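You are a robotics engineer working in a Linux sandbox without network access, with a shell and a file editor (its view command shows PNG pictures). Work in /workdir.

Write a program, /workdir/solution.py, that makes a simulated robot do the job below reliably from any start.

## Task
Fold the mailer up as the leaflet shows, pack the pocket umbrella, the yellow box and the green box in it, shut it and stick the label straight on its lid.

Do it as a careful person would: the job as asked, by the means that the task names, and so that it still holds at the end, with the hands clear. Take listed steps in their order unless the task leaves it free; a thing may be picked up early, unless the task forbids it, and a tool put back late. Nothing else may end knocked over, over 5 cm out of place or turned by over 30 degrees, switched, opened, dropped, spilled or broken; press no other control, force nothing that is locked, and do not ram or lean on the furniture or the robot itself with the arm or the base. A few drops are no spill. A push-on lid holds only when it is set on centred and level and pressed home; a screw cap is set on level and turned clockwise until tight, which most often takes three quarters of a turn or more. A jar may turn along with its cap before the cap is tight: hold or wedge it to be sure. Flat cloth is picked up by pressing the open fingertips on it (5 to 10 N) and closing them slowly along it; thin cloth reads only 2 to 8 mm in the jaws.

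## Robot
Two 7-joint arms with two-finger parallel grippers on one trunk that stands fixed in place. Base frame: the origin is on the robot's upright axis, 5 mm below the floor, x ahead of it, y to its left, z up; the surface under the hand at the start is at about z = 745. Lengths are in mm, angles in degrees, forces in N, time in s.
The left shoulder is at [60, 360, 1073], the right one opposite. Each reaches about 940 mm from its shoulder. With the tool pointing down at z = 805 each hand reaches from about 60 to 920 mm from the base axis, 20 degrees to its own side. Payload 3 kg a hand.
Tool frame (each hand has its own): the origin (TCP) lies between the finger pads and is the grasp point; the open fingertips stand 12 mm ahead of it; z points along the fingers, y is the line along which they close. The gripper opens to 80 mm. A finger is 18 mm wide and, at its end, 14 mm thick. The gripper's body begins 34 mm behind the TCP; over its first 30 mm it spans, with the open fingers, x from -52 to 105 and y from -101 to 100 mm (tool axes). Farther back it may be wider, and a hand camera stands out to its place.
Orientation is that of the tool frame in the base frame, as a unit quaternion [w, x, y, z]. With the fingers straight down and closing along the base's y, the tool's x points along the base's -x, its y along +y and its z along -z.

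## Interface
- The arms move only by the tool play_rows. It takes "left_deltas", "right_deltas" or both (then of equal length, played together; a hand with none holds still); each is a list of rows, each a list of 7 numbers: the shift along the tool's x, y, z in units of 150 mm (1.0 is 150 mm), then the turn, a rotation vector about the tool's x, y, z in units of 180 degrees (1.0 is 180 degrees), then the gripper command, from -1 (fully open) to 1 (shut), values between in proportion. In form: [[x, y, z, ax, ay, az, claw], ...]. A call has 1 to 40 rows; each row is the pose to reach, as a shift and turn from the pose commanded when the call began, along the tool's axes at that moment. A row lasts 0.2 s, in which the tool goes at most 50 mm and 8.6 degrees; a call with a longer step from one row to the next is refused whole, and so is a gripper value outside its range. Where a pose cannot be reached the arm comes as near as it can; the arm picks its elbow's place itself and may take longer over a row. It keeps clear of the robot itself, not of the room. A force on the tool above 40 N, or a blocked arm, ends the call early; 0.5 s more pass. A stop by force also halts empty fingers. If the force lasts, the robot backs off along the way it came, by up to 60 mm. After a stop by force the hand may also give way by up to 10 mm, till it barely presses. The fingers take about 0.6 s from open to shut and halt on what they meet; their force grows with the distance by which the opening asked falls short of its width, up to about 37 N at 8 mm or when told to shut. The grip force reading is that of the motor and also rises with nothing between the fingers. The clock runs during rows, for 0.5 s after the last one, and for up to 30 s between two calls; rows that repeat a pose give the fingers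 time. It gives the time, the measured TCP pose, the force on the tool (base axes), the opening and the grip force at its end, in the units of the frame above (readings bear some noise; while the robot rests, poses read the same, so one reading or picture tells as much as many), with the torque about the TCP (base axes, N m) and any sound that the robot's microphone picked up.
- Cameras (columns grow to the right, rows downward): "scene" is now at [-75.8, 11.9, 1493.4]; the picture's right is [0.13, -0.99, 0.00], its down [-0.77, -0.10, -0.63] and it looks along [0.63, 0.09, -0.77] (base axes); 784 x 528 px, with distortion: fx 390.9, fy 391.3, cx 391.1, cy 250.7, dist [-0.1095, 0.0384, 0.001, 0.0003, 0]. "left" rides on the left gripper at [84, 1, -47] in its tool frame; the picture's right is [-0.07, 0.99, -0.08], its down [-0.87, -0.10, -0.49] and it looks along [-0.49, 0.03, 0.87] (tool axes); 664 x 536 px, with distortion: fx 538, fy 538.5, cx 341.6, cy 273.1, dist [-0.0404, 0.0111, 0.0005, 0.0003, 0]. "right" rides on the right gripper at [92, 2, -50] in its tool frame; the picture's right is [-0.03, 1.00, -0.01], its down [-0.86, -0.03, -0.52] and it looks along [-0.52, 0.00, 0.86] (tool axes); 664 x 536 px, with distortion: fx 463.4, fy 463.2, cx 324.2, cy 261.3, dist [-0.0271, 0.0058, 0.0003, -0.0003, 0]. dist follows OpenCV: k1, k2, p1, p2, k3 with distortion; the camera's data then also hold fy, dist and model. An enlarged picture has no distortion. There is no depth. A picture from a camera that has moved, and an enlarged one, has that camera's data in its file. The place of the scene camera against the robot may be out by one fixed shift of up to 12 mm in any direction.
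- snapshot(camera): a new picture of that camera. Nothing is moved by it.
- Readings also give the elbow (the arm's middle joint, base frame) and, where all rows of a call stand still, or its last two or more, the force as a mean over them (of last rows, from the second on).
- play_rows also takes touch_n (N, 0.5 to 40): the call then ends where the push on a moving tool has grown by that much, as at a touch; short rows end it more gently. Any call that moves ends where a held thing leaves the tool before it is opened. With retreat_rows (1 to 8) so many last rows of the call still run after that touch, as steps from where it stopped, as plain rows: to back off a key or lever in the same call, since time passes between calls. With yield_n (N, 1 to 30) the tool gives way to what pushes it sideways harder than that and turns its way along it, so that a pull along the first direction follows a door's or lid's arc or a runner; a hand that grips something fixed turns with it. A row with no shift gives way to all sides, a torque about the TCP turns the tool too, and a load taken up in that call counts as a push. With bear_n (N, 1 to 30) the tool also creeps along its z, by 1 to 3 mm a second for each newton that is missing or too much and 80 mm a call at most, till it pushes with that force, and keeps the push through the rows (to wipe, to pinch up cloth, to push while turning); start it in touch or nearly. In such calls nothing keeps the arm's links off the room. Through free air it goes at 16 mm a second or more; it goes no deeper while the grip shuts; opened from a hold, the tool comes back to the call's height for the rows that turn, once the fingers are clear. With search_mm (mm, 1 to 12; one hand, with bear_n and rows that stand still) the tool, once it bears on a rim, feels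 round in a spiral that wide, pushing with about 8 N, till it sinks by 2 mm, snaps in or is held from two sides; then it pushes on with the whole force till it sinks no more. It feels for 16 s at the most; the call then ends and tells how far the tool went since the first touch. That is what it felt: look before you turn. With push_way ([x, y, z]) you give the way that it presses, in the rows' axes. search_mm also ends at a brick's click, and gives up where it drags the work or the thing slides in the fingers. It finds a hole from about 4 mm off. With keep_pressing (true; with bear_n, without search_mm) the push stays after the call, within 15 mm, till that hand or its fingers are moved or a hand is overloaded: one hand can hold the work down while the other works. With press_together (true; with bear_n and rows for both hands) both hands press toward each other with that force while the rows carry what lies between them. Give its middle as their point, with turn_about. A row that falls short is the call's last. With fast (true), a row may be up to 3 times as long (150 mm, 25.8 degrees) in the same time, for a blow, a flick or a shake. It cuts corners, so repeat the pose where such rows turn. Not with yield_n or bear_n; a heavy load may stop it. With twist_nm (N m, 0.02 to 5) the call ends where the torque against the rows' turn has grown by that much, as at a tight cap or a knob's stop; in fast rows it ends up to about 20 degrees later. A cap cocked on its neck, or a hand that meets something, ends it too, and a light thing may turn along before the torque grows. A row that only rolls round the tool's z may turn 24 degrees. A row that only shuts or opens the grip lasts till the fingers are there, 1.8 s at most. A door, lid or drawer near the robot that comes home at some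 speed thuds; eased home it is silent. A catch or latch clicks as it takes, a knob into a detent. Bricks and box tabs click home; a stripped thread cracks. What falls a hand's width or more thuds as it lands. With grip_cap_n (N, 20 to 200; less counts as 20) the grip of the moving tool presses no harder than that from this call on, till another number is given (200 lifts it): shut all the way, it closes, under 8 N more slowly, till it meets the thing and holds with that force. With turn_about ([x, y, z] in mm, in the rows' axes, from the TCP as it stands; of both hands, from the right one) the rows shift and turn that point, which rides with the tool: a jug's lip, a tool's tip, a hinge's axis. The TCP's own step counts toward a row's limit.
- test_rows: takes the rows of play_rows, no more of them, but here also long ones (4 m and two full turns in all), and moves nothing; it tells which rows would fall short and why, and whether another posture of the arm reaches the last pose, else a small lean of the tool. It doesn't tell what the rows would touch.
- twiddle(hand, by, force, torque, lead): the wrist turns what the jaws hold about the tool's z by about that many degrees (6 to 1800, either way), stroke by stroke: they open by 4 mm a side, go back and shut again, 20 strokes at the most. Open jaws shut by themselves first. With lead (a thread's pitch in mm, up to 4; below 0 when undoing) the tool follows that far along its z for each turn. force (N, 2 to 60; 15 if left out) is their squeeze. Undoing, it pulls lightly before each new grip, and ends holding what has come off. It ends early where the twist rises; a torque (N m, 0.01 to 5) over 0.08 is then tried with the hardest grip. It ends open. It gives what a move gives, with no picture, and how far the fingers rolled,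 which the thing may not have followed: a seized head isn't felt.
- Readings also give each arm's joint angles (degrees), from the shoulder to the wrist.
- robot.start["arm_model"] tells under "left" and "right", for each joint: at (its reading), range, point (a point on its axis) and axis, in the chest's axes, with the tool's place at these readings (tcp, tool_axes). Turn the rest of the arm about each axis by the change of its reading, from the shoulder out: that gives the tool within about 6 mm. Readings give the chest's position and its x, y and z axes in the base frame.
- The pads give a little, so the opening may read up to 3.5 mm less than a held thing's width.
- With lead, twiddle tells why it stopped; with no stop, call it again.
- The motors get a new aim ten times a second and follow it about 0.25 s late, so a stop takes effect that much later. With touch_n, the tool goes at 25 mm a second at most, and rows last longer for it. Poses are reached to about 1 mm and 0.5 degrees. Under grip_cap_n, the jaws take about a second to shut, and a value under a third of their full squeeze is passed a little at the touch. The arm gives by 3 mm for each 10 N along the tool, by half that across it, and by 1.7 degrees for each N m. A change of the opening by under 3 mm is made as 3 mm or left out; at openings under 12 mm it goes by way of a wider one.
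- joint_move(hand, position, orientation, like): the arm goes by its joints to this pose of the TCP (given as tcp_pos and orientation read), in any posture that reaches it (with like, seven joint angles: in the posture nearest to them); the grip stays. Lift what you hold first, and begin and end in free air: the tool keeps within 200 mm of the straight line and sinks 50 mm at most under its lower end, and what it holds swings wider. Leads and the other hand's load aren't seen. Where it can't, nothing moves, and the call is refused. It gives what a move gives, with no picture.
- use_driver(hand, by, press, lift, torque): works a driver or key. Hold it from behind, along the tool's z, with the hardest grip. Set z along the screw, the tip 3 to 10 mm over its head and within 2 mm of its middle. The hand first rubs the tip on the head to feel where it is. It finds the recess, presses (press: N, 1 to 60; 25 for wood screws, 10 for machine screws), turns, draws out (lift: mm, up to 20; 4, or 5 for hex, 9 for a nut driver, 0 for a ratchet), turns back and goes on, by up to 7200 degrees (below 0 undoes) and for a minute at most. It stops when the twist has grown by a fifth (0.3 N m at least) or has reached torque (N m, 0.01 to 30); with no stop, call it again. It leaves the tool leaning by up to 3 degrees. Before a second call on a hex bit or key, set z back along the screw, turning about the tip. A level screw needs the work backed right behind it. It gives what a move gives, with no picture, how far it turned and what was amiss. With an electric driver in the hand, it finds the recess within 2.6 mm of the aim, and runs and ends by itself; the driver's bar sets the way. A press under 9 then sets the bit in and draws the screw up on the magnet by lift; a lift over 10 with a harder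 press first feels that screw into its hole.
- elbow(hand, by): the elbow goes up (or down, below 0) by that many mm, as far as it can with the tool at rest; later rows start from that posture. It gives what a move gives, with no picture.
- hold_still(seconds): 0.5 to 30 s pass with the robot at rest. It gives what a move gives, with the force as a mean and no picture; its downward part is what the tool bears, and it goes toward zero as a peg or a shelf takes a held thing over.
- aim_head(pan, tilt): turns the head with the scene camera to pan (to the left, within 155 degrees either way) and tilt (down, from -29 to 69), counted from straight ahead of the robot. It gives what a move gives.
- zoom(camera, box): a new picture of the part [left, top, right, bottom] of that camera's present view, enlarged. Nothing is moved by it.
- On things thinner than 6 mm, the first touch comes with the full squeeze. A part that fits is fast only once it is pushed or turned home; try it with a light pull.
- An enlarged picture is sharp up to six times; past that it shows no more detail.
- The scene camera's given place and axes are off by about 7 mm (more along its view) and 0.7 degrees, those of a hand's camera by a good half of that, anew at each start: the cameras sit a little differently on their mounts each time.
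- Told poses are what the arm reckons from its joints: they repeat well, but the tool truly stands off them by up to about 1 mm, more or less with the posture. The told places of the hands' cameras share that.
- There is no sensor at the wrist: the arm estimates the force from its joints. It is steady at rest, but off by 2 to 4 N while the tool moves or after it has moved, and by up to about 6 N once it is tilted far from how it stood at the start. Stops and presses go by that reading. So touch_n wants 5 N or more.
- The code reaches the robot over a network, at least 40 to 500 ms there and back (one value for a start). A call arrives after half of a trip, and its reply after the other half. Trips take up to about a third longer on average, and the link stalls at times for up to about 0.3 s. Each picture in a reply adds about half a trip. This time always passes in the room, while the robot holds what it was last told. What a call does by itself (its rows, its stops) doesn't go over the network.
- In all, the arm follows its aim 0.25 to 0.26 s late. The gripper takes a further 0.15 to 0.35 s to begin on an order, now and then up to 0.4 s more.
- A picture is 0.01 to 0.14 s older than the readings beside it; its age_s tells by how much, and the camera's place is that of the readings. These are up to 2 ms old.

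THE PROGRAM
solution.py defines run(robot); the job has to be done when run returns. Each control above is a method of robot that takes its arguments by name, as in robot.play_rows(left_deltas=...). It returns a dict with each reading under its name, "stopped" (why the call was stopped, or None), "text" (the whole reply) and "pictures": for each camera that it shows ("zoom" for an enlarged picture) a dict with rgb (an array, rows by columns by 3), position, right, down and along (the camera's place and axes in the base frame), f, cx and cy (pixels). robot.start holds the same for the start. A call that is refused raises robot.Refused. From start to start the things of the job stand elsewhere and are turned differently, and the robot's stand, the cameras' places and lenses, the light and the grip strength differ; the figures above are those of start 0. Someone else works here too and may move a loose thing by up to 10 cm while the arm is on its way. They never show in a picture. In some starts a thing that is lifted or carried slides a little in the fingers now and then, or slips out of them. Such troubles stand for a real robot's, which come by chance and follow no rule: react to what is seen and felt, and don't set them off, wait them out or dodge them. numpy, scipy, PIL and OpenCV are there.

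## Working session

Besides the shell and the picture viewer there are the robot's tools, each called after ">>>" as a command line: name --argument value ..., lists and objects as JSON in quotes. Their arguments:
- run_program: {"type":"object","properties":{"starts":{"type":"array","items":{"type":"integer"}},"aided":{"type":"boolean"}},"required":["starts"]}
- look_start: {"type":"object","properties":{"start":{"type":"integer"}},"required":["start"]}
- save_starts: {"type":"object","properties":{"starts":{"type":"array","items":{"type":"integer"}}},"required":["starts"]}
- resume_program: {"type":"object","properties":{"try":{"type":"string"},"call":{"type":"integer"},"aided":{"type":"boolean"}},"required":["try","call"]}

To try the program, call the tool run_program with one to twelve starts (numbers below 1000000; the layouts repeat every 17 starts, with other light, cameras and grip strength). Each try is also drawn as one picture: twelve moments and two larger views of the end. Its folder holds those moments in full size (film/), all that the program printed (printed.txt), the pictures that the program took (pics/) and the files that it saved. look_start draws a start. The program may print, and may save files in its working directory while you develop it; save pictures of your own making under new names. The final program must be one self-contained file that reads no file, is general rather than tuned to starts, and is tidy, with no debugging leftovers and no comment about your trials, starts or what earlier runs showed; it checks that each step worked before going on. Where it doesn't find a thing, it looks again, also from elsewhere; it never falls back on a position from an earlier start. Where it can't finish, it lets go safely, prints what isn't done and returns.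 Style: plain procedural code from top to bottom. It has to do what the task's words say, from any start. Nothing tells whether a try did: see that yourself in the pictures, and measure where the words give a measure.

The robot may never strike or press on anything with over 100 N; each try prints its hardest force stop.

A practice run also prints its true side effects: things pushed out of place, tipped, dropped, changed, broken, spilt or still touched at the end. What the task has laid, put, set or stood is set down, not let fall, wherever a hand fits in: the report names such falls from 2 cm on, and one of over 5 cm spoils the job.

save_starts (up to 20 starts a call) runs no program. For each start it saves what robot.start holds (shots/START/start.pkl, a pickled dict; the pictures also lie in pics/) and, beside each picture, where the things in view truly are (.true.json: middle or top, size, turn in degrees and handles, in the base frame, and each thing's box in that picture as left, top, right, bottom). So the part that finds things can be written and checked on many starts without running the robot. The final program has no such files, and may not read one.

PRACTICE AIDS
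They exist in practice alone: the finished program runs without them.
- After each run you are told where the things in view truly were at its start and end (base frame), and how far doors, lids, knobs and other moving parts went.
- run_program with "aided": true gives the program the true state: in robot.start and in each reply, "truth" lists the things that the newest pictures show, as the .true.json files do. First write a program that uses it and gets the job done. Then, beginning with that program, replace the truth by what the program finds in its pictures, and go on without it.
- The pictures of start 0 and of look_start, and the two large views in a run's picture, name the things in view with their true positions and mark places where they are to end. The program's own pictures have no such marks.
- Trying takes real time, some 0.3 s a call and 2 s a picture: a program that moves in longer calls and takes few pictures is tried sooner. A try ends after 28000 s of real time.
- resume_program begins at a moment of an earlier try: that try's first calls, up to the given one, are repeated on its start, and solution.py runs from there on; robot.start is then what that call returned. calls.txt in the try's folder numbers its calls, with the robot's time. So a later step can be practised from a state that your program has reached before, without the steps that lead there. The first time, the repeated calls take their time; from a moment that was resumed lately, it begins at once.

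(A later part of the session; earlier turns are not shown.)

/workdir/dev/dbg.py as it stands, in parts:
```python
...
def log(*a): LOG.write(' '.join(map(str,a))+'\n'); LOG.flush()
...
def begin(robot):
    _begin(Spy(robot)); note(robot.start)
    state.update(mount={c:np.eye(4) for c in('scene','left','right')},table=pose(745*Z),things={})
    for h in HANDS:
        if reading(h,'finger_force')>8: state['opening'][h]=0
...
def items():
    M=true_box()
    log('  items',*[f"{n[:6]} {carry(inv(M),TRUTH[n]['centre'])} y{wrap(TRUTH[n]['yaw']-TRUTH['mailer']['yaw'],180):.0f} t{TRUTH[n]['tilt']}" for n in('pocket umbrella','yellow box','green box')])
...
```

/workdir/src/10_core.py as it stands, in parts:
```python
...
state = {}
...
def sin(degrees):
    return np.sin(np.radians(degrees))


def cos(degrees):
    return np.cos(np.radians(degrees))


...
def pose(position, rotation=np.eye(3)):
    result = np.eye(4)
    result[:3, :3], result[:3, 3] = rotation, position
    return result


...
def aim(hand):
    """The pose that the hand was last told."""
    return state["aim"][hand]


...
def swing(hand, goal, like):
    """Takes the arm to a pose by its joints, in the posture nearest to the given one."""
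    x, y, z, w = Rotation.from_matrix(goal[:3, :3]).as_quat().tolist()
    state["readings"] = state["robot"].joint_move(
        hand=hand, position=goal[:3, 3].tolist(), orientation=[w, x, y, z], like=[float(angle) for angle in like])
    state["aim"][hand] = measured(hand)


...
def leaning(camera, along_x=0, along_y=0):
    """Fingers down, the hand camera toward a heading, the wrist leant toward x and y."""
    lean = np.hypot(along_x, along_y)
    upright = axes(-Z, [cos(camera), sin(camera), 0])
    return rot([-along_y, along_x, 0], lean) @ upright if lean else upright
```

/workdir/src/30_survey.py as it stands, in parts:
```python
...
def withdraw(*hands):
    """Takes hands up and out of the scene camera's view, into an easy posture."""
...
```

>>> run_program --starts '[2,11,8,0]' --aided true

```text
start 2: the program ran to its end; ended at 417 s after 193 calls; force stops 0; side effects: um box front is still touched; um box right inner is still touched; picture: runs/085_start2/film.png
truly, at the start (base frame, mm): mailer middle [541.0, -32.0, 748.0], turned 103.0 degrees; pocket umbrella middle [609.0, 430.0, 760.0], turned -65.0 degrees; mailer inside top [537.0, -33.0, 750.0], turned 103.0 degrees; yellow box middle [541.0, 294.0, 758.0], turned 149.0 degrees; green box middle [438.0, -290.0, 758.0], turned -79.0 degrees; label middle [534.0, -370.0, 822.0], turned -53.0 degrees; mailer right front ear middle [599.0, 112.0, 748.0], turned to -0.0 degrees (shut 90.0, open 0.0); mailer right inner wall middle [497.0, 159.0, 748.0], turned to 0.0 degrees (shut 90.0, open 0.0); mailer right wall top middle [504.0, 128.0, 748.0], turned to 0.0 degrees (shut 90.0, open 0.0); mailer right outer wall middle [511.0, 97.0, 748.0], turned to 0.0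 degrees (shut 90.0, open 0.0); mailer left back ear middle [483.0, -176.0, 748.0], turned to 0.0 degrees (shut 90.0, open 0.0); mailer left outer wall middle [571.0, -161.0, 748.0], turned to 0.0 degrees (shut 90.0, open 0.0); mailer left wall top middle [579.0, -193.0, 748.0], turned to 0.0 degrees (shut 90.0, open 0.0); mailer right back ear middle [426.0, 72.0, 748.0], turned to 0.0 degrees (shut 90.0, open 0.0); mailer left inner wall middle [586.0, -224.0, 748.0], turned to 0.0 degrees (shut 90.0, open 0.0); label feeder middle [564.0, -347.0, 784.0], turned -53.0 degrees
truly, at the end (base frame, mm): mailer middle [486.0, 42.0, 749.0], turned -95.0 degrees; pocket umbrella middle [609.0, 430.0, 760.0], turned -65.0 degrees; yellow box middle [446.0, 481.0, 758.0], turned 150.0 degrees; green box middle [429.0, -535.0, 758.0], turned -79.0 degrees; mailer right wall top middle [478.0, -57.0, 806.0], turned to 99.5 degrees (shut 90.0, open 0.0); mailer right inner wall middle [480.0, -29.0, 793.0], turned to 16.3 degrees (shut 90.0, open 0.0); mailer right front ear middle [443.0, -55.0, 777.0], turned to 90.0 degrees (shut 90.0, open 0.0); mailer right outer wall middle [478.0, -61.0, 778.0], turned to 90.4 degrees (shut 90.0, open 0.0); mailer left front ear middle [459.0, 144.0, 777.0], turned to 89.5 degrees (shut 90.0, open 0.0); mailer left inner wall middle [494.0, 138.0, 778.0], turned to 90.5 degrees (shut 90.0, open 0.0); mailer left outer wall middle [494.0, 145.0, 778.0], turned to 89.5 degrees (shut 90.0, open 0.0); mailer front wall middle [424.0, 47.0, 777.0], turned to 88.0 degrees (shut 90.0, open 0.0); mailer left back ear middle [529.0, 139.0, 778.0], turned to 89.5 degrees (shut 90.0, open 0.0); mailer back wall middle [549.0, 37.0, 778.0],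 turned to 87.2 degrees (shut 90.0, open 0.0); mailer lid middle [553.0, 36.0, 866.0], turned to -0.4 degrees (shut 90.0, open 0.0); mailer tuck flap middle [558.0, 36.0, 951.0], turned to -0.0 degrees (shut 90.0, open 0.0)
truly, parts that move: mailer right front ear turns from 90 (shut) to 0 (open) degrees: -0 at the start, -0 to 159.4 on the way, 90 at the end; mailer right inner wall turns from 90 (shut) to 0 (open) degrees: 0 at the start, 0 to 16.3 on the way, 16.3 at the end; mailer right wall top turns from 90 (shut) to 0 (open) degrees: 0 at the start, 0 to 99.5 on the way, 99.5 at the end; mailer right outer wall turns from 90 (shut) to 0 (open) degrees: 0 at the start, -0.1 to 90.5 on the way, 90.4 at the end; mailer left back ear turns from 90 (shut) to 0 (open) degrees: 0 at the start, 0 to 160.9 on the way, 89.5 at the end; mailer left outer wall turns from 90 (shut) to 0 (open) degrees: 0 at the start, 0 to 90.6 on the way, 89.5 at the end; mailer left wall top turns from 90 (shut) to 0 (open) degrees: 0 at the start, 0 to 95.8 on the way, 88.8 at the end; mailer right back ear turns from 90 (shut) to 0 (open) degrees: 0 at the start, 0 to 84.7 on the way, 84.7 at the end

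start 11: the program ran to its end; ended at 133 s after 74 calls; force stops 0; side effects: none; picture: runs/085_start11/film.png
truly, at the start (base frame, mm): mailer middle [467.0, 166.0, 743.0], turned -2.0 degrees; pocket umbrella middle [528.0, 591.0, 754.0], turned 119.0 degrees; mailer inside top [467.0, 170.0, 744.0], turned -2.0 degrees; green box middle [323.0, -83.0, 753.0], turned -81.0 degrees; label middle [490.0, -182.0, 816.0], turned -85.0 degrees; mailer front wall middle [464.0, 76.0, 743.0], turned to 0.0 degrees (shut 90.0, open 0.0); mailer tuck flap middle [476.0, 431.0, 743.0], turned to -0.0 degrees (shut 90.0, open 0.0); mailer right front ear middle [591.0, 73.0, 743.0], turned to -0.0 degrees (shut 90.0, open 0.0); label feeder middle [527.0, -179.0, 779.0], turned -85.0 degrees; mailer lid middle [473.0, 346.0, 743.0], turned to -0.0 degrees (shut 90.0, open 0.0); mailer left front ear middle [337.0, 81.0, 743.0], turned to -0.0 degrees (shut 90.0, open 0.0); mailer left lid wing middle [360.0, 351.0, 743.0], turned to 0.0 degrees (shut 90.0, open 0.0); mailer right lid wing middle [587.0, 343.0, 743.0], turned to 0.0 degrees (shut 90.0, open 0.0); mailer right outer wall middle [600.0, 162.0, 743.0], turned to 0.0 degrees (shut 90.0, open 0.0); mailer right wall top middle [632.0, 161.0, 743.0], turned to 0.0 degrees (shut 90.0, open 0.0); mailer left outer wall middle [335.0, 171.0, 743.0], turned to 0.0 degrees (shut 90.0, open 0.0)
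truly, at the end (base frame, mm): mailer middle [467.0, 166.0, 743.0], turned -2.0 degrees; pocket umbrella middle [528.0, 591.0, 754.0], turned 119.0 degrees; mailer inside top [467.0, 170.0, 744.0], turned -2.0 degrees; yellow box middle [287.0, 550.0, 753.0], turned -53.0 degrees; green box middle [746.0, -191.0, 753.0], turned -80.0 degrees; label middle [490.0, -182.0, 816.0], turned -85.0 degrees; mailer right front ear middle [591.0, 73.0, 743.0], turned to 0.0 degrees (shut 90.0, open 0.0); mailer right wall top middle [632.0, 161.0, 743.0], turned to -0.0 degrees (shut 90.0, open 0.0); mailer left back ear middle [343.0, 260.0, 743.0], turned to 0.0 degrees (shut 90.0, open 0.0); mailer right inner wall middle [664.0, 160.0, 743.0], turned to -0.0 degrees (shut 90.0, open 0.0); mailer right outer wall middle [600.0, 162.0, 743.0], turned to 0.0 degrees (shut 90.0, open 0.0); mailer left wall top middle [302.0, 172.0, 743.0], turned to -0.0 degrees (shut 90.0, open 0.0); mailer left inner wall middle [271.0, 173.0, 743.0], turned to -0.0 degrees (shut 90.0, open 0.0); mailer left outer wall middle [335.0, 171.0, 743.0], turned to 0.0 degrees (shut 90.0, open 0.0); mailer left lid wing middle [360.0, 351.0, 743.0], turned to 0.0 degrees (shut 90.0, open 0.0); mailer front wall middle [464.0, 76.0, 743.0], turned to 0.0 degrees (shut 90.0, open 0.0)
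truly, parts that move: mailer front wall turns from 90 (shut) to 0 (open) degrees: 0 at the start, 0 to 0 on the way, 0 at the end; mailer tuck flap turns from 90 (shut) to 0 (open) degrees: -0 at the start, -0 to -0 on the way, -0 at the end; mailer right front ear turns from 90 (shut) to 0 (open) degrees: -0 at the start, -0 to -0 on the way, 0 at the end; mailer lid turns from 90 (shut) to 0 (open) degrees: -0 at the start, -0 to -0 on the way, 0 at the end; mailer left front ear turns from 90 (shut) to 0 (open) degrees: -0 at the start, -0 to -0 on the way, 0 at the end; mailer left lid wing turns from 90 (shut) to 0 (open) degrees: 0 at the start, 0 to 0 on the way, 0 at the end; mailer right lid wing turns from 90 (shut) to 0 (open) degrees: 0 at the start, 0 to 0 on the way, 0 at the end; mailer right outer wall turns from 90 (shut) to 0 (open) degrees: 0 at the start, 0 to 0 on the way, 0 at the end

start 8: the program ran to its end; ended at 90 s after 57 calls; force stops 0; side effects: none; picture: runs/085_start8/film.png
truly, at the start (base frame, mm): mailer middle [424.0, -41.0, 732.0], turned -76.0 degrees; pocket umbrella middle [516.0, 371.0, 743.0], turned 130.0 degrees; mailer inside top [428.0, -40.0, 734.0], turned -76.0 degrees; yellow box middle [290.0, 270.0, 741.0], turned -67.0 degrees; green box middle [353.0, -289.0, 742.0], turned 146.0 degrees; label middle [626.0, -342.0, 806.0], turned -96.0 degrees; label feeder middle [664.0, -346.0, 768.0], turned -96.0 degrees; mailer right inner wall middle [473.0, -232.0, 732.0], turned to 0.0 degrees (shut 90.0, open 0.0); mailer left lid wing middle [572.0, 113.0, 732.0], turned to 0.0 degrees (shut 90.0, open 0.0); mailer right wall top middle [465.0, -201.0, 732.0], turned to 0.0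 degrees (shut 90.0, open 0.0); mailer right outer wall middle [457.0, -170.0, 732.0], turned to 0.0 degrees (shut 90.0, open 0.0); mailer right back ear middle [542.0, -143.0, 732.0], turned to 0.0 degrees (shut 90.0, open 0.0); mailer left back ear middle [480.0, 104.0, 732.0], turned to 0.0 degrees (shut 90.0, open 0.0); mailer right front ear middle [369.0, -186.0, 732.0], turned to -0.0 degrees (shut 90.0, open 0.0); mailer tuck flap middle [681.0, 24.0, 732.0], turned to -0.0 degrees (shut 90.0, open 0.0); mailer right lid wing middle [627.0, -107.0, 732.0], turned to 0.0 degrees (shut 90.0, open 0.0)
truly, at the end (base frame, mm): mailer middle [424.0, -41.0, 732.0], turned -76.0 degrees; pocket umbrella middle [516.0, 371.0, 743.0], turned 130.0 degrees; mailer inside top [428.0, -40.0, 734.0], turned -76.0 degrees; yellow box middle [290.0, 270.0, 741.0], turned -67.0 degrees; green box middle [424.0, -483.0, 742.0], turned 146.0 degrees; label middle [626.0, -342.0, 806.0], turned -96.0 degrees; mailer left inner wall middle [376.0, 150.0, 732.0], turned to -0.0 degrees (shut 90.0, open 0.0); mailer right inner wall middle [473.0, -232.0, 732.0], turned to -0.0 degrees (shut 90.0, open 0.0); label feeder middle [664.0, -346.0, 768.0], turned -96.0 degrees; mailer left wall top middle [384.0, 119.0, 732.0], turned to -0.0 degrees (shut 90.0, open 0.0); mailer right wall top middle [465.0, -201.0, 732.0], turned to -0.0 degrees (shut 90.0, open 0.0); mailer left outer wall middle [392.0, 87.0, 732.0], turned to 0.0 degrees (shut 90.0, open 0.0); mailer right front ear middle [369.0, -186.0, 732.0], turned to 0.0 degrees (shut 90.0, open 0.0); mailer left front ear middle [307.0, 60.0, 732.0], turned to 0.0 degrees (shut 90.0, open 0.0); mailer right outer wall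 middle [457.0, -170.0, 732.0], turned to 0.0 degrees (shut 90.0, open 0.0); mailer left back ear middle [480.0, 104.0, 732.0], turned to 0.0 degrees (shut 90.0, open 0.0)
truly, parts that move: mailer right inner wall turns from 90 (shut) to 0 (open) degrees: 0 at the start, 0 to 0 on the way, -0 at the end; mailer left lid wing turns from 90 (shut) to 0 (open) degrees: 0 at the start, 0 to 0 on the way, 0 at the end; mailer right wall top turns from 90 (shut) to 0 (open) degrees: 0 at the start, 0 to 0 on the way, -0 at the end; mailer right outer wall turns from 90 (shut) to 0 (open) degrees: 0 at the start, 0 to 0 on the way, 0 at the end; mailer right back ear turns from 90 (shut) to 0 (open) degrees: 0 at the start, 0 to 0 on the way, 0 at the end; mailer left back ear turns from 90 (shut) to 0 (open) degrees: 0 at the start, 0 to 0 on the way, 0 at the end; mailer right front ear turns from 90 (shut) to 0 (open) degrees: -0 at the start, -0 to -0 on the way, 0 at the end; mailer tuck flap turns from 90 (shut) to 0 (open) degrees: -0 at the start, -0 to -0 on the way, -0 at the end

start 0: the program ran to its end; ended at 522 s after 258 calls; force stops 1, the hardest at 40 N; side effects: um box front is still touched; um box right front ear is still touched; um box right inner is still touched; picture: runs/085_start0/film.png
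truly, at the start (base frame, mm): mailer middle [448.0, 7.0, 746.0], turned -98.0 degrees; pocket umbrella middle [624.0, 366.0, 758.0], turned 28.0 degrees; mailer inside top [452.0, 7.0, 748.0], turned -98.0 degrees; yellow box middle [503.0, -313.0, 757.0], turned -140.0 degrees; green box middle [476.0, 403.0, 757.0], turned 157.0 degrees; label middle [656.0, -280.0, 820.0], turned -130.0 degrees; mailer right back ear middle [520.0, -131.0, 746.0], turned to 0.0 degrees (shut 90.0, open 0.0); label feeder middle [685.0, -305.0, 782.0], turned -130.0 degrees; mailer right lid wing middle [612.0, -129.0, 746.0], turned to 0.0 degrees (shut 90.0, open 0.0); mailer right inner wall middle [422.0, -188.0, 746.0], turned to 0.0 degrees (shut 90.0, open 0.0); mailer right wall top middle [426.0, -156.0, 746.0], turned to 0.0 degrees (shut 90.0, open 0.0); mailer right outer wall middle [430.0, -124.0, 746.0], turned to 0.0 degrees (shut 90.0, open 0.0); mailer left inner wall middle [474.0, 202.0, 746.0], turned to 0.0 degrees (shut 90.0, open 0.0); mailer left wall top middle [469.0, 171.0, 746.0], turned to 0.0 degrees (shut 90.0, open 0.0); mailer left outer wall middle [465.0, 139.0, 746.0], turned to 0.0 degrees (shut 90.0, open 0.0); mailer back wall middle [538.0, -5.0, 746.0], turned to -0.0 degrees (shut 90.0, open 0.0)
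truly, at the end (base frame, mm): mailer middle [521.0, 65.0, 748.0], turned -90.0 degrees; pocket umbrella middle [643.0, 407.0, 758.0], turned 28.0 degrees; yellow box middle [482.0, -439.0, 757.0], turned -140.0 degrees; green box middle [473.0, 501.0, 757.0], turned 157.0 degrees; label middle [656.0, -280.0, 820.0], turned -130.0 degrees; mailer right front ear middle [485.0, -29.0, 778.0], turned to 101.2 degrees (shut 90.0, open 0.0); mailer right inner wall middle [520.0, -62.0, 756.0], turned to 13.0 degrees (shut 90.0, open 0.0); mailer right outer wall middle [520.0, -68.0, 748.0], turned to -3.1 degrees (shut 90.0, open 0.0); mailer right wall top middle [520.0, -93.0, 748.0], turned to 156.4 degrees (shut 90.0, open 0.0); mailer front wall middle [458.0, 65.0, 777.0], turned to 87.8 degrees (shut 90.0, open 0.0); mailer lid middle [587.0, 66.0, 866.0], turned to -0.4 degrees (shut 90.0, open 0.0); mailer tuck flap middle [590.0, 66.0, 951.0], turned to 0.5 degrees (shut 90.0, open 0.0); label feeder middle [685.0, -305.0, 782.0], turned -130.0 degrees; leaflet middle [914.0, 15.0, 878.0], turned -92.0 degrees
truly, parts that move: mailer right back ear turns from 90 (shut) to 0 (open) degrees: 0 at the start, 0 to 157.1 on the way, 101.4 at the end; mailer right lid wing turns from 90 (shut) to 0 (open) degrees: 0 at the start, 0 to 0.6 on the way, 0.5 at the end; mailer right inner wall turns from 90 (shut) to 0 (open) degrees: 0 at the start, -4.4 to 15.6 on the way, 13 at the end; mailer right wall top turns from 90 (shut) to 0 (open) degrees: 0 at the start, 0 to 157.1 on the way, 156.4 at the end; mailer right outer wall turns from 90 (shut) to 0 (open) degrees: 0 at the start, -4.4 to 19.9 on the way, -3.1 at the end; mailer left inner wall turns from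 90 (shut) to 0 (open) degrees: 0 at the start, 0 to 110.2 on the way, 90.9 at the end; mailer left wall top turns from 90 (shut) to 0 (open) degrees: 0 at the start, 0 to 98.8 on the way, 88.4 at the end; mailer left outer wall turns from 90 (shut) to 0 (open) degrees: 0 at the start, 0 to 90.5 on the way, 89.5 at the end
```

```bash
cd /workdir; W=260 dev/lg
```

```text
/workdir/runs/085_start0
heights [np.float64(745.5500000000001), np.float64(745.63)]
#30 cal [449.2   6.6 745.6 -97.8] 0 err [0.2 1.2 0.6 0.2]
#39 == survey
park ['pocket umbrella', 'yellow box', 'green box']
#43 green  [479.5 402.1 745.6 -23.7] err [ 3.5 -0.9] -0.7 [ 0.5 -0.3 -3.3]
#52 green  [476.5 499.5 745.6 -23.7] err [ 3.5 -1.5] -0.7 [ 0.5 -0.3 -3.3]
park ['pocket umbrella', 'yellow box']
#56 yellow [ 503.5 -313.1  745.6   39.6] err [ 0.5 -0.1] -0.4 [-1.8 -1.   1. ]
#65 yellow [ 482.5 -439.4  745.6   39.6] err [ 0.5 -0.4] -0.4 [-1.8 -1.   1. ]
park ['pocket umbrella']
#69 pocket [625.8 364.  745.6  27.7] err [ 1.8 -2. ] -0.3 [-5.1 -6.5 -0. ]
#78 pocket [643.5 408.1 745.6  27.7] err [0.5 1.1] -0.3 [-5.1 -6.5 -0. ]
#78 == clear_room
#83 blank [449.8   6.4 745.6 -97.8] 0.84 err [0.3 1.9 0.6 0.2]
left [-1 -1] 2 [620, 112, 21, 74]
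right [1 1] 0 [5, 95, 1076, 89]
   aimed [448.6  69.8 745.6 -95.5]
#94 blank [452.1  54.2 745.6 -96.1] 0.9 err [ 0.7  1.2  0.6 -0.1]
left [-1 -1] 2 [468, 112, 21, 69]
right [1 1] 0 [2, 92, 1076, 89]
   aimed [448.6  69.8 745.6 -95.5]
#105 blank [454.   68.8 745.6 -95.9] 0.88 err [1.1 1.1 0.6 0.1]
left [-1 -1] 2 [420, 113, 22, 67]
right [1 1] 0 [1, 91, 1079, 90]
   aimed [448.6  69.8 745.6 -95.5]
#116 blank [454.1  69.3 745.6 -95.8] 0.88 err [0.6 1.2 0.6 0.2]
left [-1 -1] 2 [420, 113, 22, 67]
right [1 1] 0 [1, 91, 1079, 90]
   aimed [448.6  69.8 745.6 -95.5]
#127 blank [453.8  69.2 745.6 -96. ] 0.89 err [ 0.6  1.8  0.6 -0. ]
left [-1 -1] 2 [420, 113, 23, 67]
right [1 1] 0 [0, 91, 1077, 90]
   aimed [448.6  69.8 745.6 -95.5]
#138 blank [453.   69.6 745.6 -96.6] 0.9 err [ 1.2  1.2  0.6 -0.6]
#138 == turn_blank
#147 pic 04ramp b=9.0 f=2.4 ('at', [1, 1, 1], 9)
#155 == raise_walls
#157 pic 05slid b=50.5 f=87.6 ('at', [1, 3, 0], 1)
#171 pic 06ears f=87.6 beL=82.4 feL=83.2 H1L=33.5 ('at', [0, 3, 0], 1)
#188 pic 07ears f=85.8 beL=82.3 feL=83.1 H1L=32.8 feR=81.1 ('at', [0, 0, 0], 2)
#191 pic 08straddle f=87.5 beL=82.3 feL=83.1 H1L=32.7 beR=84.7 feR=80.2 ('at', [0, 0, 0], 1)
#198 pic 09roll beL=92.2 feL=92.4 H3L=7.9 H1L=90.5 H2L=51.8 beR=85.5 feR=82.0 ('at', [2, 1, 0], 0)
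#200 pic 10roll beL=89.8 feL=89.8 H3L=45.3 H1L=90.3 H2L=98.8 beR=85.7 feR=82.4 ('at', [2, 1, 0], 0)
#202 pic 11roll beL=89.4 feL=89.4 H3L=62.9 H1L=89.0 H2L=97.5 beR=82.9 feR=80.5 ('at', [0, 1, 0], 0)
#204 pic 12shut beL=89.4 feL=89.4 H3L=67.3 H1L=89.0 H2L=94.3 beR=78.0 feR=77.6 ('at', [-3, 1, 0], 0)
#206 pic 13rock beL=89.4 feL=89.5 H3L=78.8 H1L=88.8 H2L=86.3 beR=74.3 feR=77.4 ('at', [-3, 1, 0], 0)
#208 pic 14rock beL=92.0 feL=90.0 H3L=85.2 H1L=90.4 H2L=80.5 beR=72.7 feR=77.1 ('at', [-3, 2, 0], 0)
#210 pic 15rock beL=89.6 feL=89.5 H3L=102.7 H1L=89.4 H2L=71.3 beR=72.1 feR=76.9 ('at', [-3, 2, 0], 0)
#212 pic 16rock beL=90.0 feL=90.0 H3L=110.2 H1L=90.4 H2L=69.9 beR=72.0 feR=77.3 ('at', [-2, 2, -1], 0)
 #213 lock_side l e[8.8 0.6] F[ 0 -1  1] g9.2[ 53  28 -24 136  34  20  -2] stopped in row 9 (left hand): the force on the tool passed its limit at 40 N (th ['heard: click, click']
#214 pic 17lock beL=89.6 feL=89.6 H3L=99.5 H1L=90.0 H2L=80.9 beR=70.5 feR=77.4 ('at', [-2, 1, -1], 0)
#218 pic 18lock beL=90.0 feL=90.0 H3L=91.1 H1L=90.4 H2L=89.3 beR=70.5 feR=78.9 ('at', [1, 2, 0], 0)
#221 == fold_left_side
#235 pic 19roll f=88.3 feL=89.5 H3L=90.9 H1L=89.5 H2L=88.4 beR=86.8 feR=86.1 H3R=-4.4 H1R=19.8 H2R=130.0 ('at', [-6, 2, 1], 0)
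#237 pic 20roll f=88.0 feL=89.5 H3L=90.9 H1L=89.5 H2L=88.4 beR=102.2 feR=102.2 H3R=7.2 H1R=6.4 H2R=151.9 ('at', [1, 1, 0], 0)
#239 pic 21roll f=87.9 feL=89.5 H3L=90.9 H1L=89.5 H2L=88.4 beR=99.5 feR=99.5 H3R=6.7 H1R=3.8 H2R=152.6 ('at', [1, 1, 0], 0)
#241 pic 22shut f=87.5 feL=89.5 H3L=90.9 H1L=89.5 H2L=88.4 beR=95.8 feR=95.5 H3R=11.1 H2R=150.3 ('at', [1, 1, 0], 0)
#243 pic 23lock f=89.7 feL=89.5 H3L=90.9 H1L=89.5 H2L=88.4 beR=98.2 feR=98.1 H3R=11.1 H2R=151.7 ('at', [1, 1, 0], 0)
#247 pic 24lock f=88.4 feL=89.5 H3L=90.9 H1L=89.5 H2L=88.4 beR=103.3 feR=102.6 H3R=11.2 H2R=157.0 ('at', [1, 1, 0], 0)
#250 pic 25shut f=87.2 feL=89.5 H3L=90.9 H1L=89.5 H2L=88.4 beR=99.2 feR=98.8 H3R=13.4 H1R=-4.4 H2R=154.6 ('at', [4, 1, 0], 1)
#252 pic 26lock f=87.9 feL=89.5 H3L=90.9 H1L=89.5 H2L=88.4 beR=101.7 feR=101.2 H3R=15.5 H2R=152.2 ('at', [4, 1, 0], 0)
#256 pic 27lock f=88.2 feL=89.5 H3L=90.9 H1L=89.5 H2L=88.4 beR=104.0 feR=102.9 H3R=13.2 H2R=155.8 ('at', [2, 1, 0], 0)
EXC Trouble('the tabs did not click') [('run', 1443), ('steps', 1440), ('fold_right_side', 1142), ('lock_side', 1115)]
time_s: 521.1 | left_tcp_pos: [458.4, 141.8, 792.1] | left_orientation: [0.017, 0.709, 0.705, 0.012] | left_wrist_force: [-0.7, -3.5, 0.8] | left_wrist_torque: [-0.07, -0.06, -0.46] | left_grip_width: 3.0 | left_finger_force: 36.9 | left_joint angles: [49.6, 2
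#258 pic 28exc f=87.8 feL=89.5 H3L=90.9 H1L=89.5 H2L=88.4 beR=101.4 feR=101.2 H3R=13.1 H1R=-3.1 H2R=156.4 ('at', [3, 1, 0], 1)
/workdir/runs/085_start11
heights [np.float64(742.09), np.float64(742.28)]
#30 cal [468.6 166.7 742.2  -1.6] 0 err [1.6 0.7 1.2 0.4]
#51 == survey
park ['green box']
#57 green  [324.5 -83.6 742.2  99.7] err [ 1.5 -0.6] 0.7 [-2.5 -1.7  4. ]
#66 green  [ 746.9 -192.7  742.2   99.7] err [ 0.9 -1.7] -0.3 [-2.5 -1.7  4. ]
#66 == clear_room
#70 blank [468.7 166.9 742.2  -1.6] 0.93 err [1.7 1.  1.2 0.4]
left [-1  1] 2 [1057, 110, 85, 992]
right [ 1 -1] 0 [86, 972, 988, 104]
 #72 push_blank l e[81.4  0.5] F[ 1 -1  2] g0.0[-32 -98  92 173  92  98 -27] r e[61.   0.4] F[1 1 0] g0.0[  34   47    3   81   -3   51 -140] out of reach ['left hand out of reach, approached as far as the arm can: row 1 (row 1: joint 2, 4 at its end (1 is at 
EXC Trouble('the arms stopped: out of reach') [('run', 1443), ('steps', 1440), ('turn_blank', 932), ('push_blank', 913), ('both', 195)]
time_s: 131.9 | left_tcp_pos: [296.6, 255.2, 866.4] | left_orientation: [-0.003, 0.012, 1.0, 0.002] | left_wrist_force: [1.1, -0.9, 1.8] | left_wrist_torque: [0.02, 0.19, 0.21] | left_grip_width: 0.0 | left_finger_force: 21.4 | left_joint angles: [-32.2, -98.7
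#74 pic 02exc  ('at', [-2, -1, 0], 0)
/workdir/runs/085_start2
heights [np.float64(747.4), np.float64(747.33)]
#32 cal [540.8 -30.9 747.4 103.7] 0 err [1.3 0.9 0.4 0.7]
#41 == survey
park ['yellow box', 'green box']
#45 green  [ 439.2 -289.5  747.4  101.1] err [1.2 0.5] 0.1 [-1.5 -1.2  1.2]
#56 green  [ 428.7 -535.8  747.4  101.1] err [-0.3 -0.8] 0.1 [-1.5 -1.2  1.2]
park ['yellow box']
#60 yellow [538.5 294.7 747.4 -29.9] err [-2.5  0.7] 1.1 [-2.1 -0.9  1.5]
#69 yellow [443.9 481.6 747.4 -29.9] err [-2.1  0.6] 0.1 [-2.1 -0.9  1.5]
#69 == clear_room
#74 blank [541.1 -30.8 747.4 103.7] 0.9 err [1.4 0.6 0.4 0.7]
left [ 1 -1] 3 [99, 982, 1065, 97]
right [-1  1] 0 [321, 832, 797, 1792]
   aimed [ 497.4   56.9  747.4 -177.3]
#86 blank [ 494.1   56.9  747.4 -178.4] 0.94 err [ 0.8 -0.9  0.4  0.6]
left [-1 -1] 3 [778, 1062, 104, 79]
right [1 1] 1 [104, 95, 1074, 984]
   aimed [411.5  70.  747.4 -89. ]
#98 blank [414.4  70.1 747.4 -91.3] 0.89 err [-0.  -1.6  0.4  0.7]
#98 == turn_blank
#105 pic 03ramp b=8.2 f=2.1 ('at', [1, 3, 0], 8)
#113 == raise_walls
#115 pic 04slid b=49.0 f=89.5 ('at', [-1, -1, 0], 0)
#129 pic 05ears f=89.0 beL=83.3 feL=83.5 H1L=33.0 ('at', [0, 0, 0], 0)
#144 pic 06ears f=87.3 beL=83.2 feL=80.4 H1L=30.3 feR=83.0 ('at', [0, 2, 0], 0)
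#147 pic 07straddle f=87.7 beL=83.2 feL=80.5 H1L=29.3 feR=83.6 ('at', [0, 1, 0], 0)
#154 pic 08roll beL=92.7 feL=93.3 H3L=7.8 H1L=90.6 H2L=50.9 feR=85.8 ('at', [2, 3, 0], 0)
#156 pic 09roll f=87.3 beL=89.6 feL=89.6 H3L=46.9 H1L=89.9 H2L=95.8 feR=86.1 ('at', [2, 3, 0], 0)
#158 pic 10roll f=87.5 beL=89.4 feL=89.4 H3L=65.3 H1L=89.0 H2L=95.7 feR=85.5 ('at', [1, 2, 0], 0)
#160 pic 11shut f=87.6 beL=89.4 feL=89.5 H3L=71.8 H1L=88.9 H2L=91.1 feR=82.1 ('at', [-2, 3, 0], 0)
#162 pic 12rock f=87.6 beL=89.4 feL=89.4 H3L=81.6 H1L=88.8 H2L=84.4 feR=82.0 ('at', [-2, 3, 0], 0)
#164 pic 13rock f=87.6 beL=90.0 feL=90.0 H3L=87.0 H1L=90.4 H2L=79.3 feR=81.9 ('at', [-2, 3, 0], 0)
#166 pic 14rock f=87.6 beL=89.5 feL=89.5 H3L=104.6 H1L=89.5 H2L=70.4 feR=81.8 ('at', [-2, 3, 0], 0)
#168 pic 15rock f=87.4 beL=90.0 feL=90.0 H3L=106.6 H1L=90.4 H2L=73.6 feR=81.9 ('at', [-1, 3, 0], 0)
 #169 lock_side l e[9.2 0.4] F[-2  5 22] g9.4  ['heard: click, click']
#170 pic 16lock f=87.4 beL=90.0 feL=90.0 H3L=100.5 H1L=90.4 H2L=79.8 feR=81.8 ('at', [-1, 3, 0], 0)
#174 pic 17lock f=87.6 beL=89.8 feL=89.7 H3L=90.5 H1L=90.2 H2L=89.7 feR=81.4 ('at', [-1, 2, 0], 0)
#177 == fold_left_side
#191 pic 18roll f=88.0 beL=89.5 feL=89.5 H3L=90.5 H1L=89.5 H2L=88.8 feR=90.2 H3R=7.9 H1R=90.5 H2R=44.0 ('at', [-5, 3, 1], 0)
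 #192 roll_side r e[12.5 19.2] F[ 1 -1  1] g49.7[ 67  27 -25 133  70  22 -15] out of reach ['right hand out of reach, approached as far as the arm can: row 13 (row 13: the arm would meet the other arm; short by 2.0 mm and 3.0 degrees)']
EXC Trouble('the right arm stopped: out of reach') [('run', 1443), ('steps', 1440), ('fold_right_side', 1141), ('roll_side', 1087), ('move', 189)]
time_s: 416.8 | left_tcp_pos: [428.2, 120.4, 793.5] | left_orientation: [0.013, 0.735, 0.677, 0.011] | left_wrist_force: [1.8, 0.2, -1.3] | left_wrist_torque: [-0.29, -0.01, 0.15] | left_grip_width: 2.9 | left_finger_force: 39.2 | left_joint angles: [58.7, 18.
#193 pic 19exc f=88.0 beL=89.5 feL=89.5 H3L=90.5 H1L=89.5 H2L=88.8 feR=90.0 H3R=16.3 H1R=90.4 H2R=99.5 ('at', [-2, 2, 0], 0)
/workdir/runs/085_start8
heights [np.float64(731.4399999999999), np.float64(731.3100000000001)]
#32 cal [425.3 -41.2 731.4 -75.6] 0 err [0.5 1.3 0.4 0.4]
#41 == survey
park ['yellow box', 'green box']
#45 green  [ 353.5 -289.5  731.4  146.5] err [ 0.5 -0.5] 0.5 [-4.3 -1.3  3. ]
#54 green  [ 424.  -483.1  731.4  146.5] err [ 0.  -0.1] 0.5 [-4.3 -1.3  3. ]
park ['yellow box']
 #55 take l e[61.7  5.6] F[0 1 1] g79.4[ 58 -79 -62 173 -61  82 -19] out of reach ["left hand out of reach, approached as far as the arm can: row 7 (row 7: the arm would meet the robot's body; short by 29.0 mm and 3.0 degrees)"]
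EXC Trouble('the left arm stopped: out of reach') [('run', 1443), ('steps', 1440), ('clear_room', 875), ('park', 855), ('take', 835), ('glide', 200), ('move', 189)]
time_s: 89.8 | left_tcp_pos: [307.9, 323.0, 949.6] | left_orientation: [0.002, 0.59, 0.807, 0.001] | left_wrist_force: [-0.1, 0.7, 0.6] | left_wrist_torque: [-0.12, 0.05, -0.15] | left_grip_width: 79.4 | left_finger_force: 0.1 | left_joint angles: [58.5, -79.7
#57 pic 02exc  ('at', [-1, -1, 0], 0)
```

```bash
cd /workdir
cat > dev/e27.py <<'E'
def rows_for(hand,path):
    return [np.r_[m[:3,3]/150,Rotation.from_matrix(m[:3,:3]).as_rotvec()/np.pi,-1].tolist() for m in (inv(aim(hand))@p for p in path)]
def run(robot):
    begin(robot); state['box']=pose([450,0,745]); withdraw('left','right')
    swing('left',pose([480,250,900],leaning(135)),[0,0,0,130,0,50,-45])
    first=True
    for az in (-60,-25,20):
      d=np.array([cos(az),sin(az),0])
      for z in (755,860,930):
        out=[]
        for lean in (0,15,30):
          for cam in (180,90):
            R=leaning(az+cam,lean*d[0],lean*d[1])
            rs=list(range(450,100,-10))
            r=robot.test_rows(left_deltas=rows_for('left',[pose(np.array([60,360,z])+d*x,R) for x in rs]))
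            if first: log({k:v for k,v in r.items() if k!='text'}.keys()); log(r['text'][:700]); first=False
            import re
            m=re.search(r'rows? (\d+)[^:]*:\s*([^;]*)',r['text'])
            out.append(f"{lean}/{cam}: {rs[int(m.group(1))-1]} {m.group(2)[-14:]}" if m else 'ok')
        log(az,z,out)
    r=robot.test_rows(left_deltas=rows_for('left',[pose([500,200,800],leaning(180))])); log(r)
E
dev/mk e27
```

```text
(no output)
```

>>> run_program --starts '[11]' --aided true

```text
start 11: the program ran to its end; ended at 34 s after 60 calls; force stops 0; side effects: none; picture: runs/086_start11/film.png
truly, at the start (base frame, mm): mailer middle [467.0, 166.0, 743.0], turned -2.0 degrees; pocket umbrella middle [528.0, 591.0, 754.0], turned 119.0 degrees; mailer inside top [467.0, 170.0, 744.0], turned -2.0 degrees; green box middle [323.0, -83.0, 753.0], turned -81.0 degrees; label middle [490.0, -182.0, 816.0], turned -85.0 degrees; mailer front wall middle [464.0, 76.0, 743.0], turned to 0.0 degrees (shut 90.0, open 0.0); mailer tuck flap middle [476.0, 431.0, 743.0], turned to -0.0 degrees (shut 90.0, open 0.0); mailer right front ear middle [591.0, 73.0, 743.0], turned to -0.0 degrees (shut 90.0, open 0.0); label feeder middle [527.0, -179.0, 779.0], turned -85.0 degrees; mailer lid middle [473.0, 346.0, 743.0], turned to -0.0 degrees (shut 90.0, open 0.0); mailer left front ear middle [337.0, 81.0, 743.0], turned to -0.0 degrees (shut 90.0, open 0.0); mailer left lid wing middle [360.0, 351.0, 743.0], turned to 0.0 degrees (shut 90.0, open 0.0); mailer right lid wing middle [587.0, 343.0, 743.0], turned to 0.0 degrees (shut 90.0, open 0.0); mailer right outer wall middle [600.0, 162.0, 743.0], turned to 0.0 degrees (shut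 90.0, open 0.0); mailer right wall top middle [632.0, 161.0, 743.0], turned to 0.0 degrees (shut 90.0, open 0.0); mailer left outer wall middle [335.0, 171.0, 743.0], turned to 0.0 degrees (shut 90.0, open 0.0)
truly, at the end (base frame, mm): mailer middle [467.0, 166.0, 743.0], turned -2.0 degrees; pocket umbrella middle [528.0, 591.0, 754.0], turned 119.0 degrees; mailer inside top [467.0, 170.0, 744.0], turned -2.0 degrees; yellow box middle [287.0, 550.0, 753.0], turned -53.0 degrees; green box middle [323.0, -83.0, 753.0], turned -81.0 degrees; label middle [490.0, -182.0, 816.0], turned -85.0 degrees; mailer back wall middle [470.0, 257.0, 743.0], turned to -0.0 degrees (shut 90.0, open 0.0); mailer lid middle [473.0, 346.0, 743.0], turned to -0.0 degrees (shut 90.0, open 0.0); mailer right back ear middle [597.0, 251.0, 743.0], turned to 0.0 degrees (shut 90.0, open 0.0); mailer left back ear middle [343.0, 260.0, 743.0], turned to 0.0 degrees (shut 90.0, open 0.0); mailer right lid wing middle [587.0, 343.0, 743.0], turned to 0.0 degrees (shut 90.0, open 0.0); mailer right outer wall middle [600.0, 162.0, 743.0], turned to 0.0 degrees (shut 90.0, open 0.0); mailer left lid wing middle [360.0, 351.0, 743.0], turned to 0.0 degrees (shut 90.0, open 0.0); mailer left outer wall middle [335.0, 171.0, 743.0], turned to 0.0 degrees (shut 90.0, open 0.0); mailer front wall middle [464.0, 76.0, 743.0], turned to 0.0 degrees (shut 90.0, open 0.0); mailer right wall top middle [632.0, 161.0, 743.0], turned to 0.0 degrees (shut 90.0, open 0.0)
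truly, parts that move: mailer front wall turns from 90 (shut) to 0 (open) degrees: 0 at the start, 0 to 0 on the way, 0 at the end; mailer tuck flap turns from 90 (shut) to 0 (open) degrees: -0 at the start, -0 to -0 on the way, -0 at the end; mailer right front ear turns from 90 (shut) to 0 (open) degrees: -0 at the start, -0 to -0 on the way, -0 at the end; mailer lid turns from 90 (shut) to 0 (open) degrees: -0 at the start, -0 to -0 on the way, -0 at the end; mailer left front ear turns from 90 (shut) to 0 (open) degrees: -0 at the start, -0 to -0 on the way, -0 at the end; mailer left lid wing turns from 90 (shut) to 0 (open) degrees: 0 at the start, 0 to 0 on the way, 0 at the end; mailer right lid wing turns from 90 (shut) to 0 (open) degrees: 0 at the start, 0 to 0 on the way, 0 at the end; mailer right outer wall turns from 90 (shut) to 0 (open) degrees: 0 at the start, 0 to 0 on the way, 0 at the end
```

```bash
cd /workdir; W=900 dev/lg
```

```text
/workdir/runs/086_start11
 #2 withdraw l e[0. 0.] F[0 0 0] g80.1 r e[0.1 0. ] F[0 0 1] g80.1  
dict_keys(['stopped', 'left hand would fall short', 'truth', 'pictures'])
left hand would fall short: row 16, 17, 18, 19, 20, 21, 22, 23, 24, 25, 26, 27, 28, 29, 30, 31, 32, 33, 34, 35 (row 16: the arm would meet the robot's body; short by 7.0 mm and 0.0 degrees; no clear posture reaches the last pose from here)
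-60 755 ["0/180: 300 e robot's body", "0/90: 270 e robot's body", "15/180: 290 e robot's body", "15/90: 180 e robot's body", "30/180: 290 e robot's body", "30/90: 190 e robot's body"]
-60 860 ['0/180: 250  the shoulder)', '0/90: 250  the shoulder)', '15/180: 200  the shoulder)', '15/90: 200  the shoulder)', '30/180: 140  the shoulder)', '30/90: 140  the shoulder)']
-60 930 ['0/180: 240  the shoulder)', '0/90: 240  the shoulder)', '15/180: 180  the shoulder)', '15/90: 180  the shoulder)', "30/180: 140 e robot's body", "30/90: 140 e robot's body"]
-25 755 ['0/180: 200  the shoulder)', "0/90: 200 e robot's body", "15/180: 180 e robot's body", "15/90: 180 e robot's body", "30/180: 150 e robot's body", "30/90: 160 e robot's body"]
-25 860 ['0/180: 250  the shoulder)', '0/90: 250  the shoulder)', '15/180: 200  the shoulder)', '15/90: 200  the shoulder)', '30/180: 130  the shoulder)', '30/90: 130  the shoulder)']
-25 930 ['0/180: 240  the shoulder)', '0/90: 240  the shoulder)', '15/180: 180  the shoulder)', '15/90: 180  the shoulder)', "30/180: 140 e robot's body", "30/90: 130 e robot's body"]
20 755 ['0/180: 200  the shoulder)', "0/90: 190 e robot's body", "15/180: 170 e robot's body", "15/90: 180 e robot's body", "30/180: 150 e robot's body", "30/90: 150 e robot's body"]
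20 860 ['0/180: 250  the shoulder)', '0/90: 250  the shoulder)', '15/180: 200  the shoulder)', '15/90: 200  the shoulder)', '30/180: 130  the shoulder)', '30/90: 130  the shoulder)']
20 930 ['0/180: 240  the shoulder)', '0/90: 240  the shoulder)', '15/180: 180  the shoulder)', "15/90: 190 e robot's body", "30/180: 140 e robot's body", "30/90: 130 e robot's body"]
{'stopped': None, 'text': 'every row is in reach', 'every row is in reach': '', 'truth': [{'name': 'mailer', 'centre': [467.0, 166.0, 743.0], 'size': [206.0, 123.0, 3.0], 'yaw': -2.0, 'tilt': 0, 'foot_top_z': [741.0, 744.0]}, {'name': 'pocket umbrella', 'centre': [528.0, 591.0, 754.0], 'size': [147.0, 49.0, 26.0], 'yaw': 119.0, 'tilt': 0, 'foot_top_z': [741.0, 767.0]}, {'name': 'mailer inside', 'top': [467.0, 170.0, 744.0], 'size': [162.0, 96.0], 'yaw': -2.0}, {'name': 'green box', 'centre': [323.0, -83.0, 753.0], 'size': [69.0, 35.0, 24.0], 'yaw': -81.0, 'tilt': 0, 'foot_top_z': [741.0, 766.0]}, {'name': 'label', 'centre': [490.0, -182.0, 816.0], 'size': [60.0, 90.0, 0.0], 'yaw': -85.0, 'tilt': 0, 'foot_top_z': [815.0, 817.0]}, {'name': 'mailer back wall', 'centre': [470.0, 257.0, 743.0], 'moves': 'turns', 'axis': [1.0, -0.03, 0.0], 'pivot': [469.0, 228.0, 743.0], 'now': -0.0, 'shut_ope
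```

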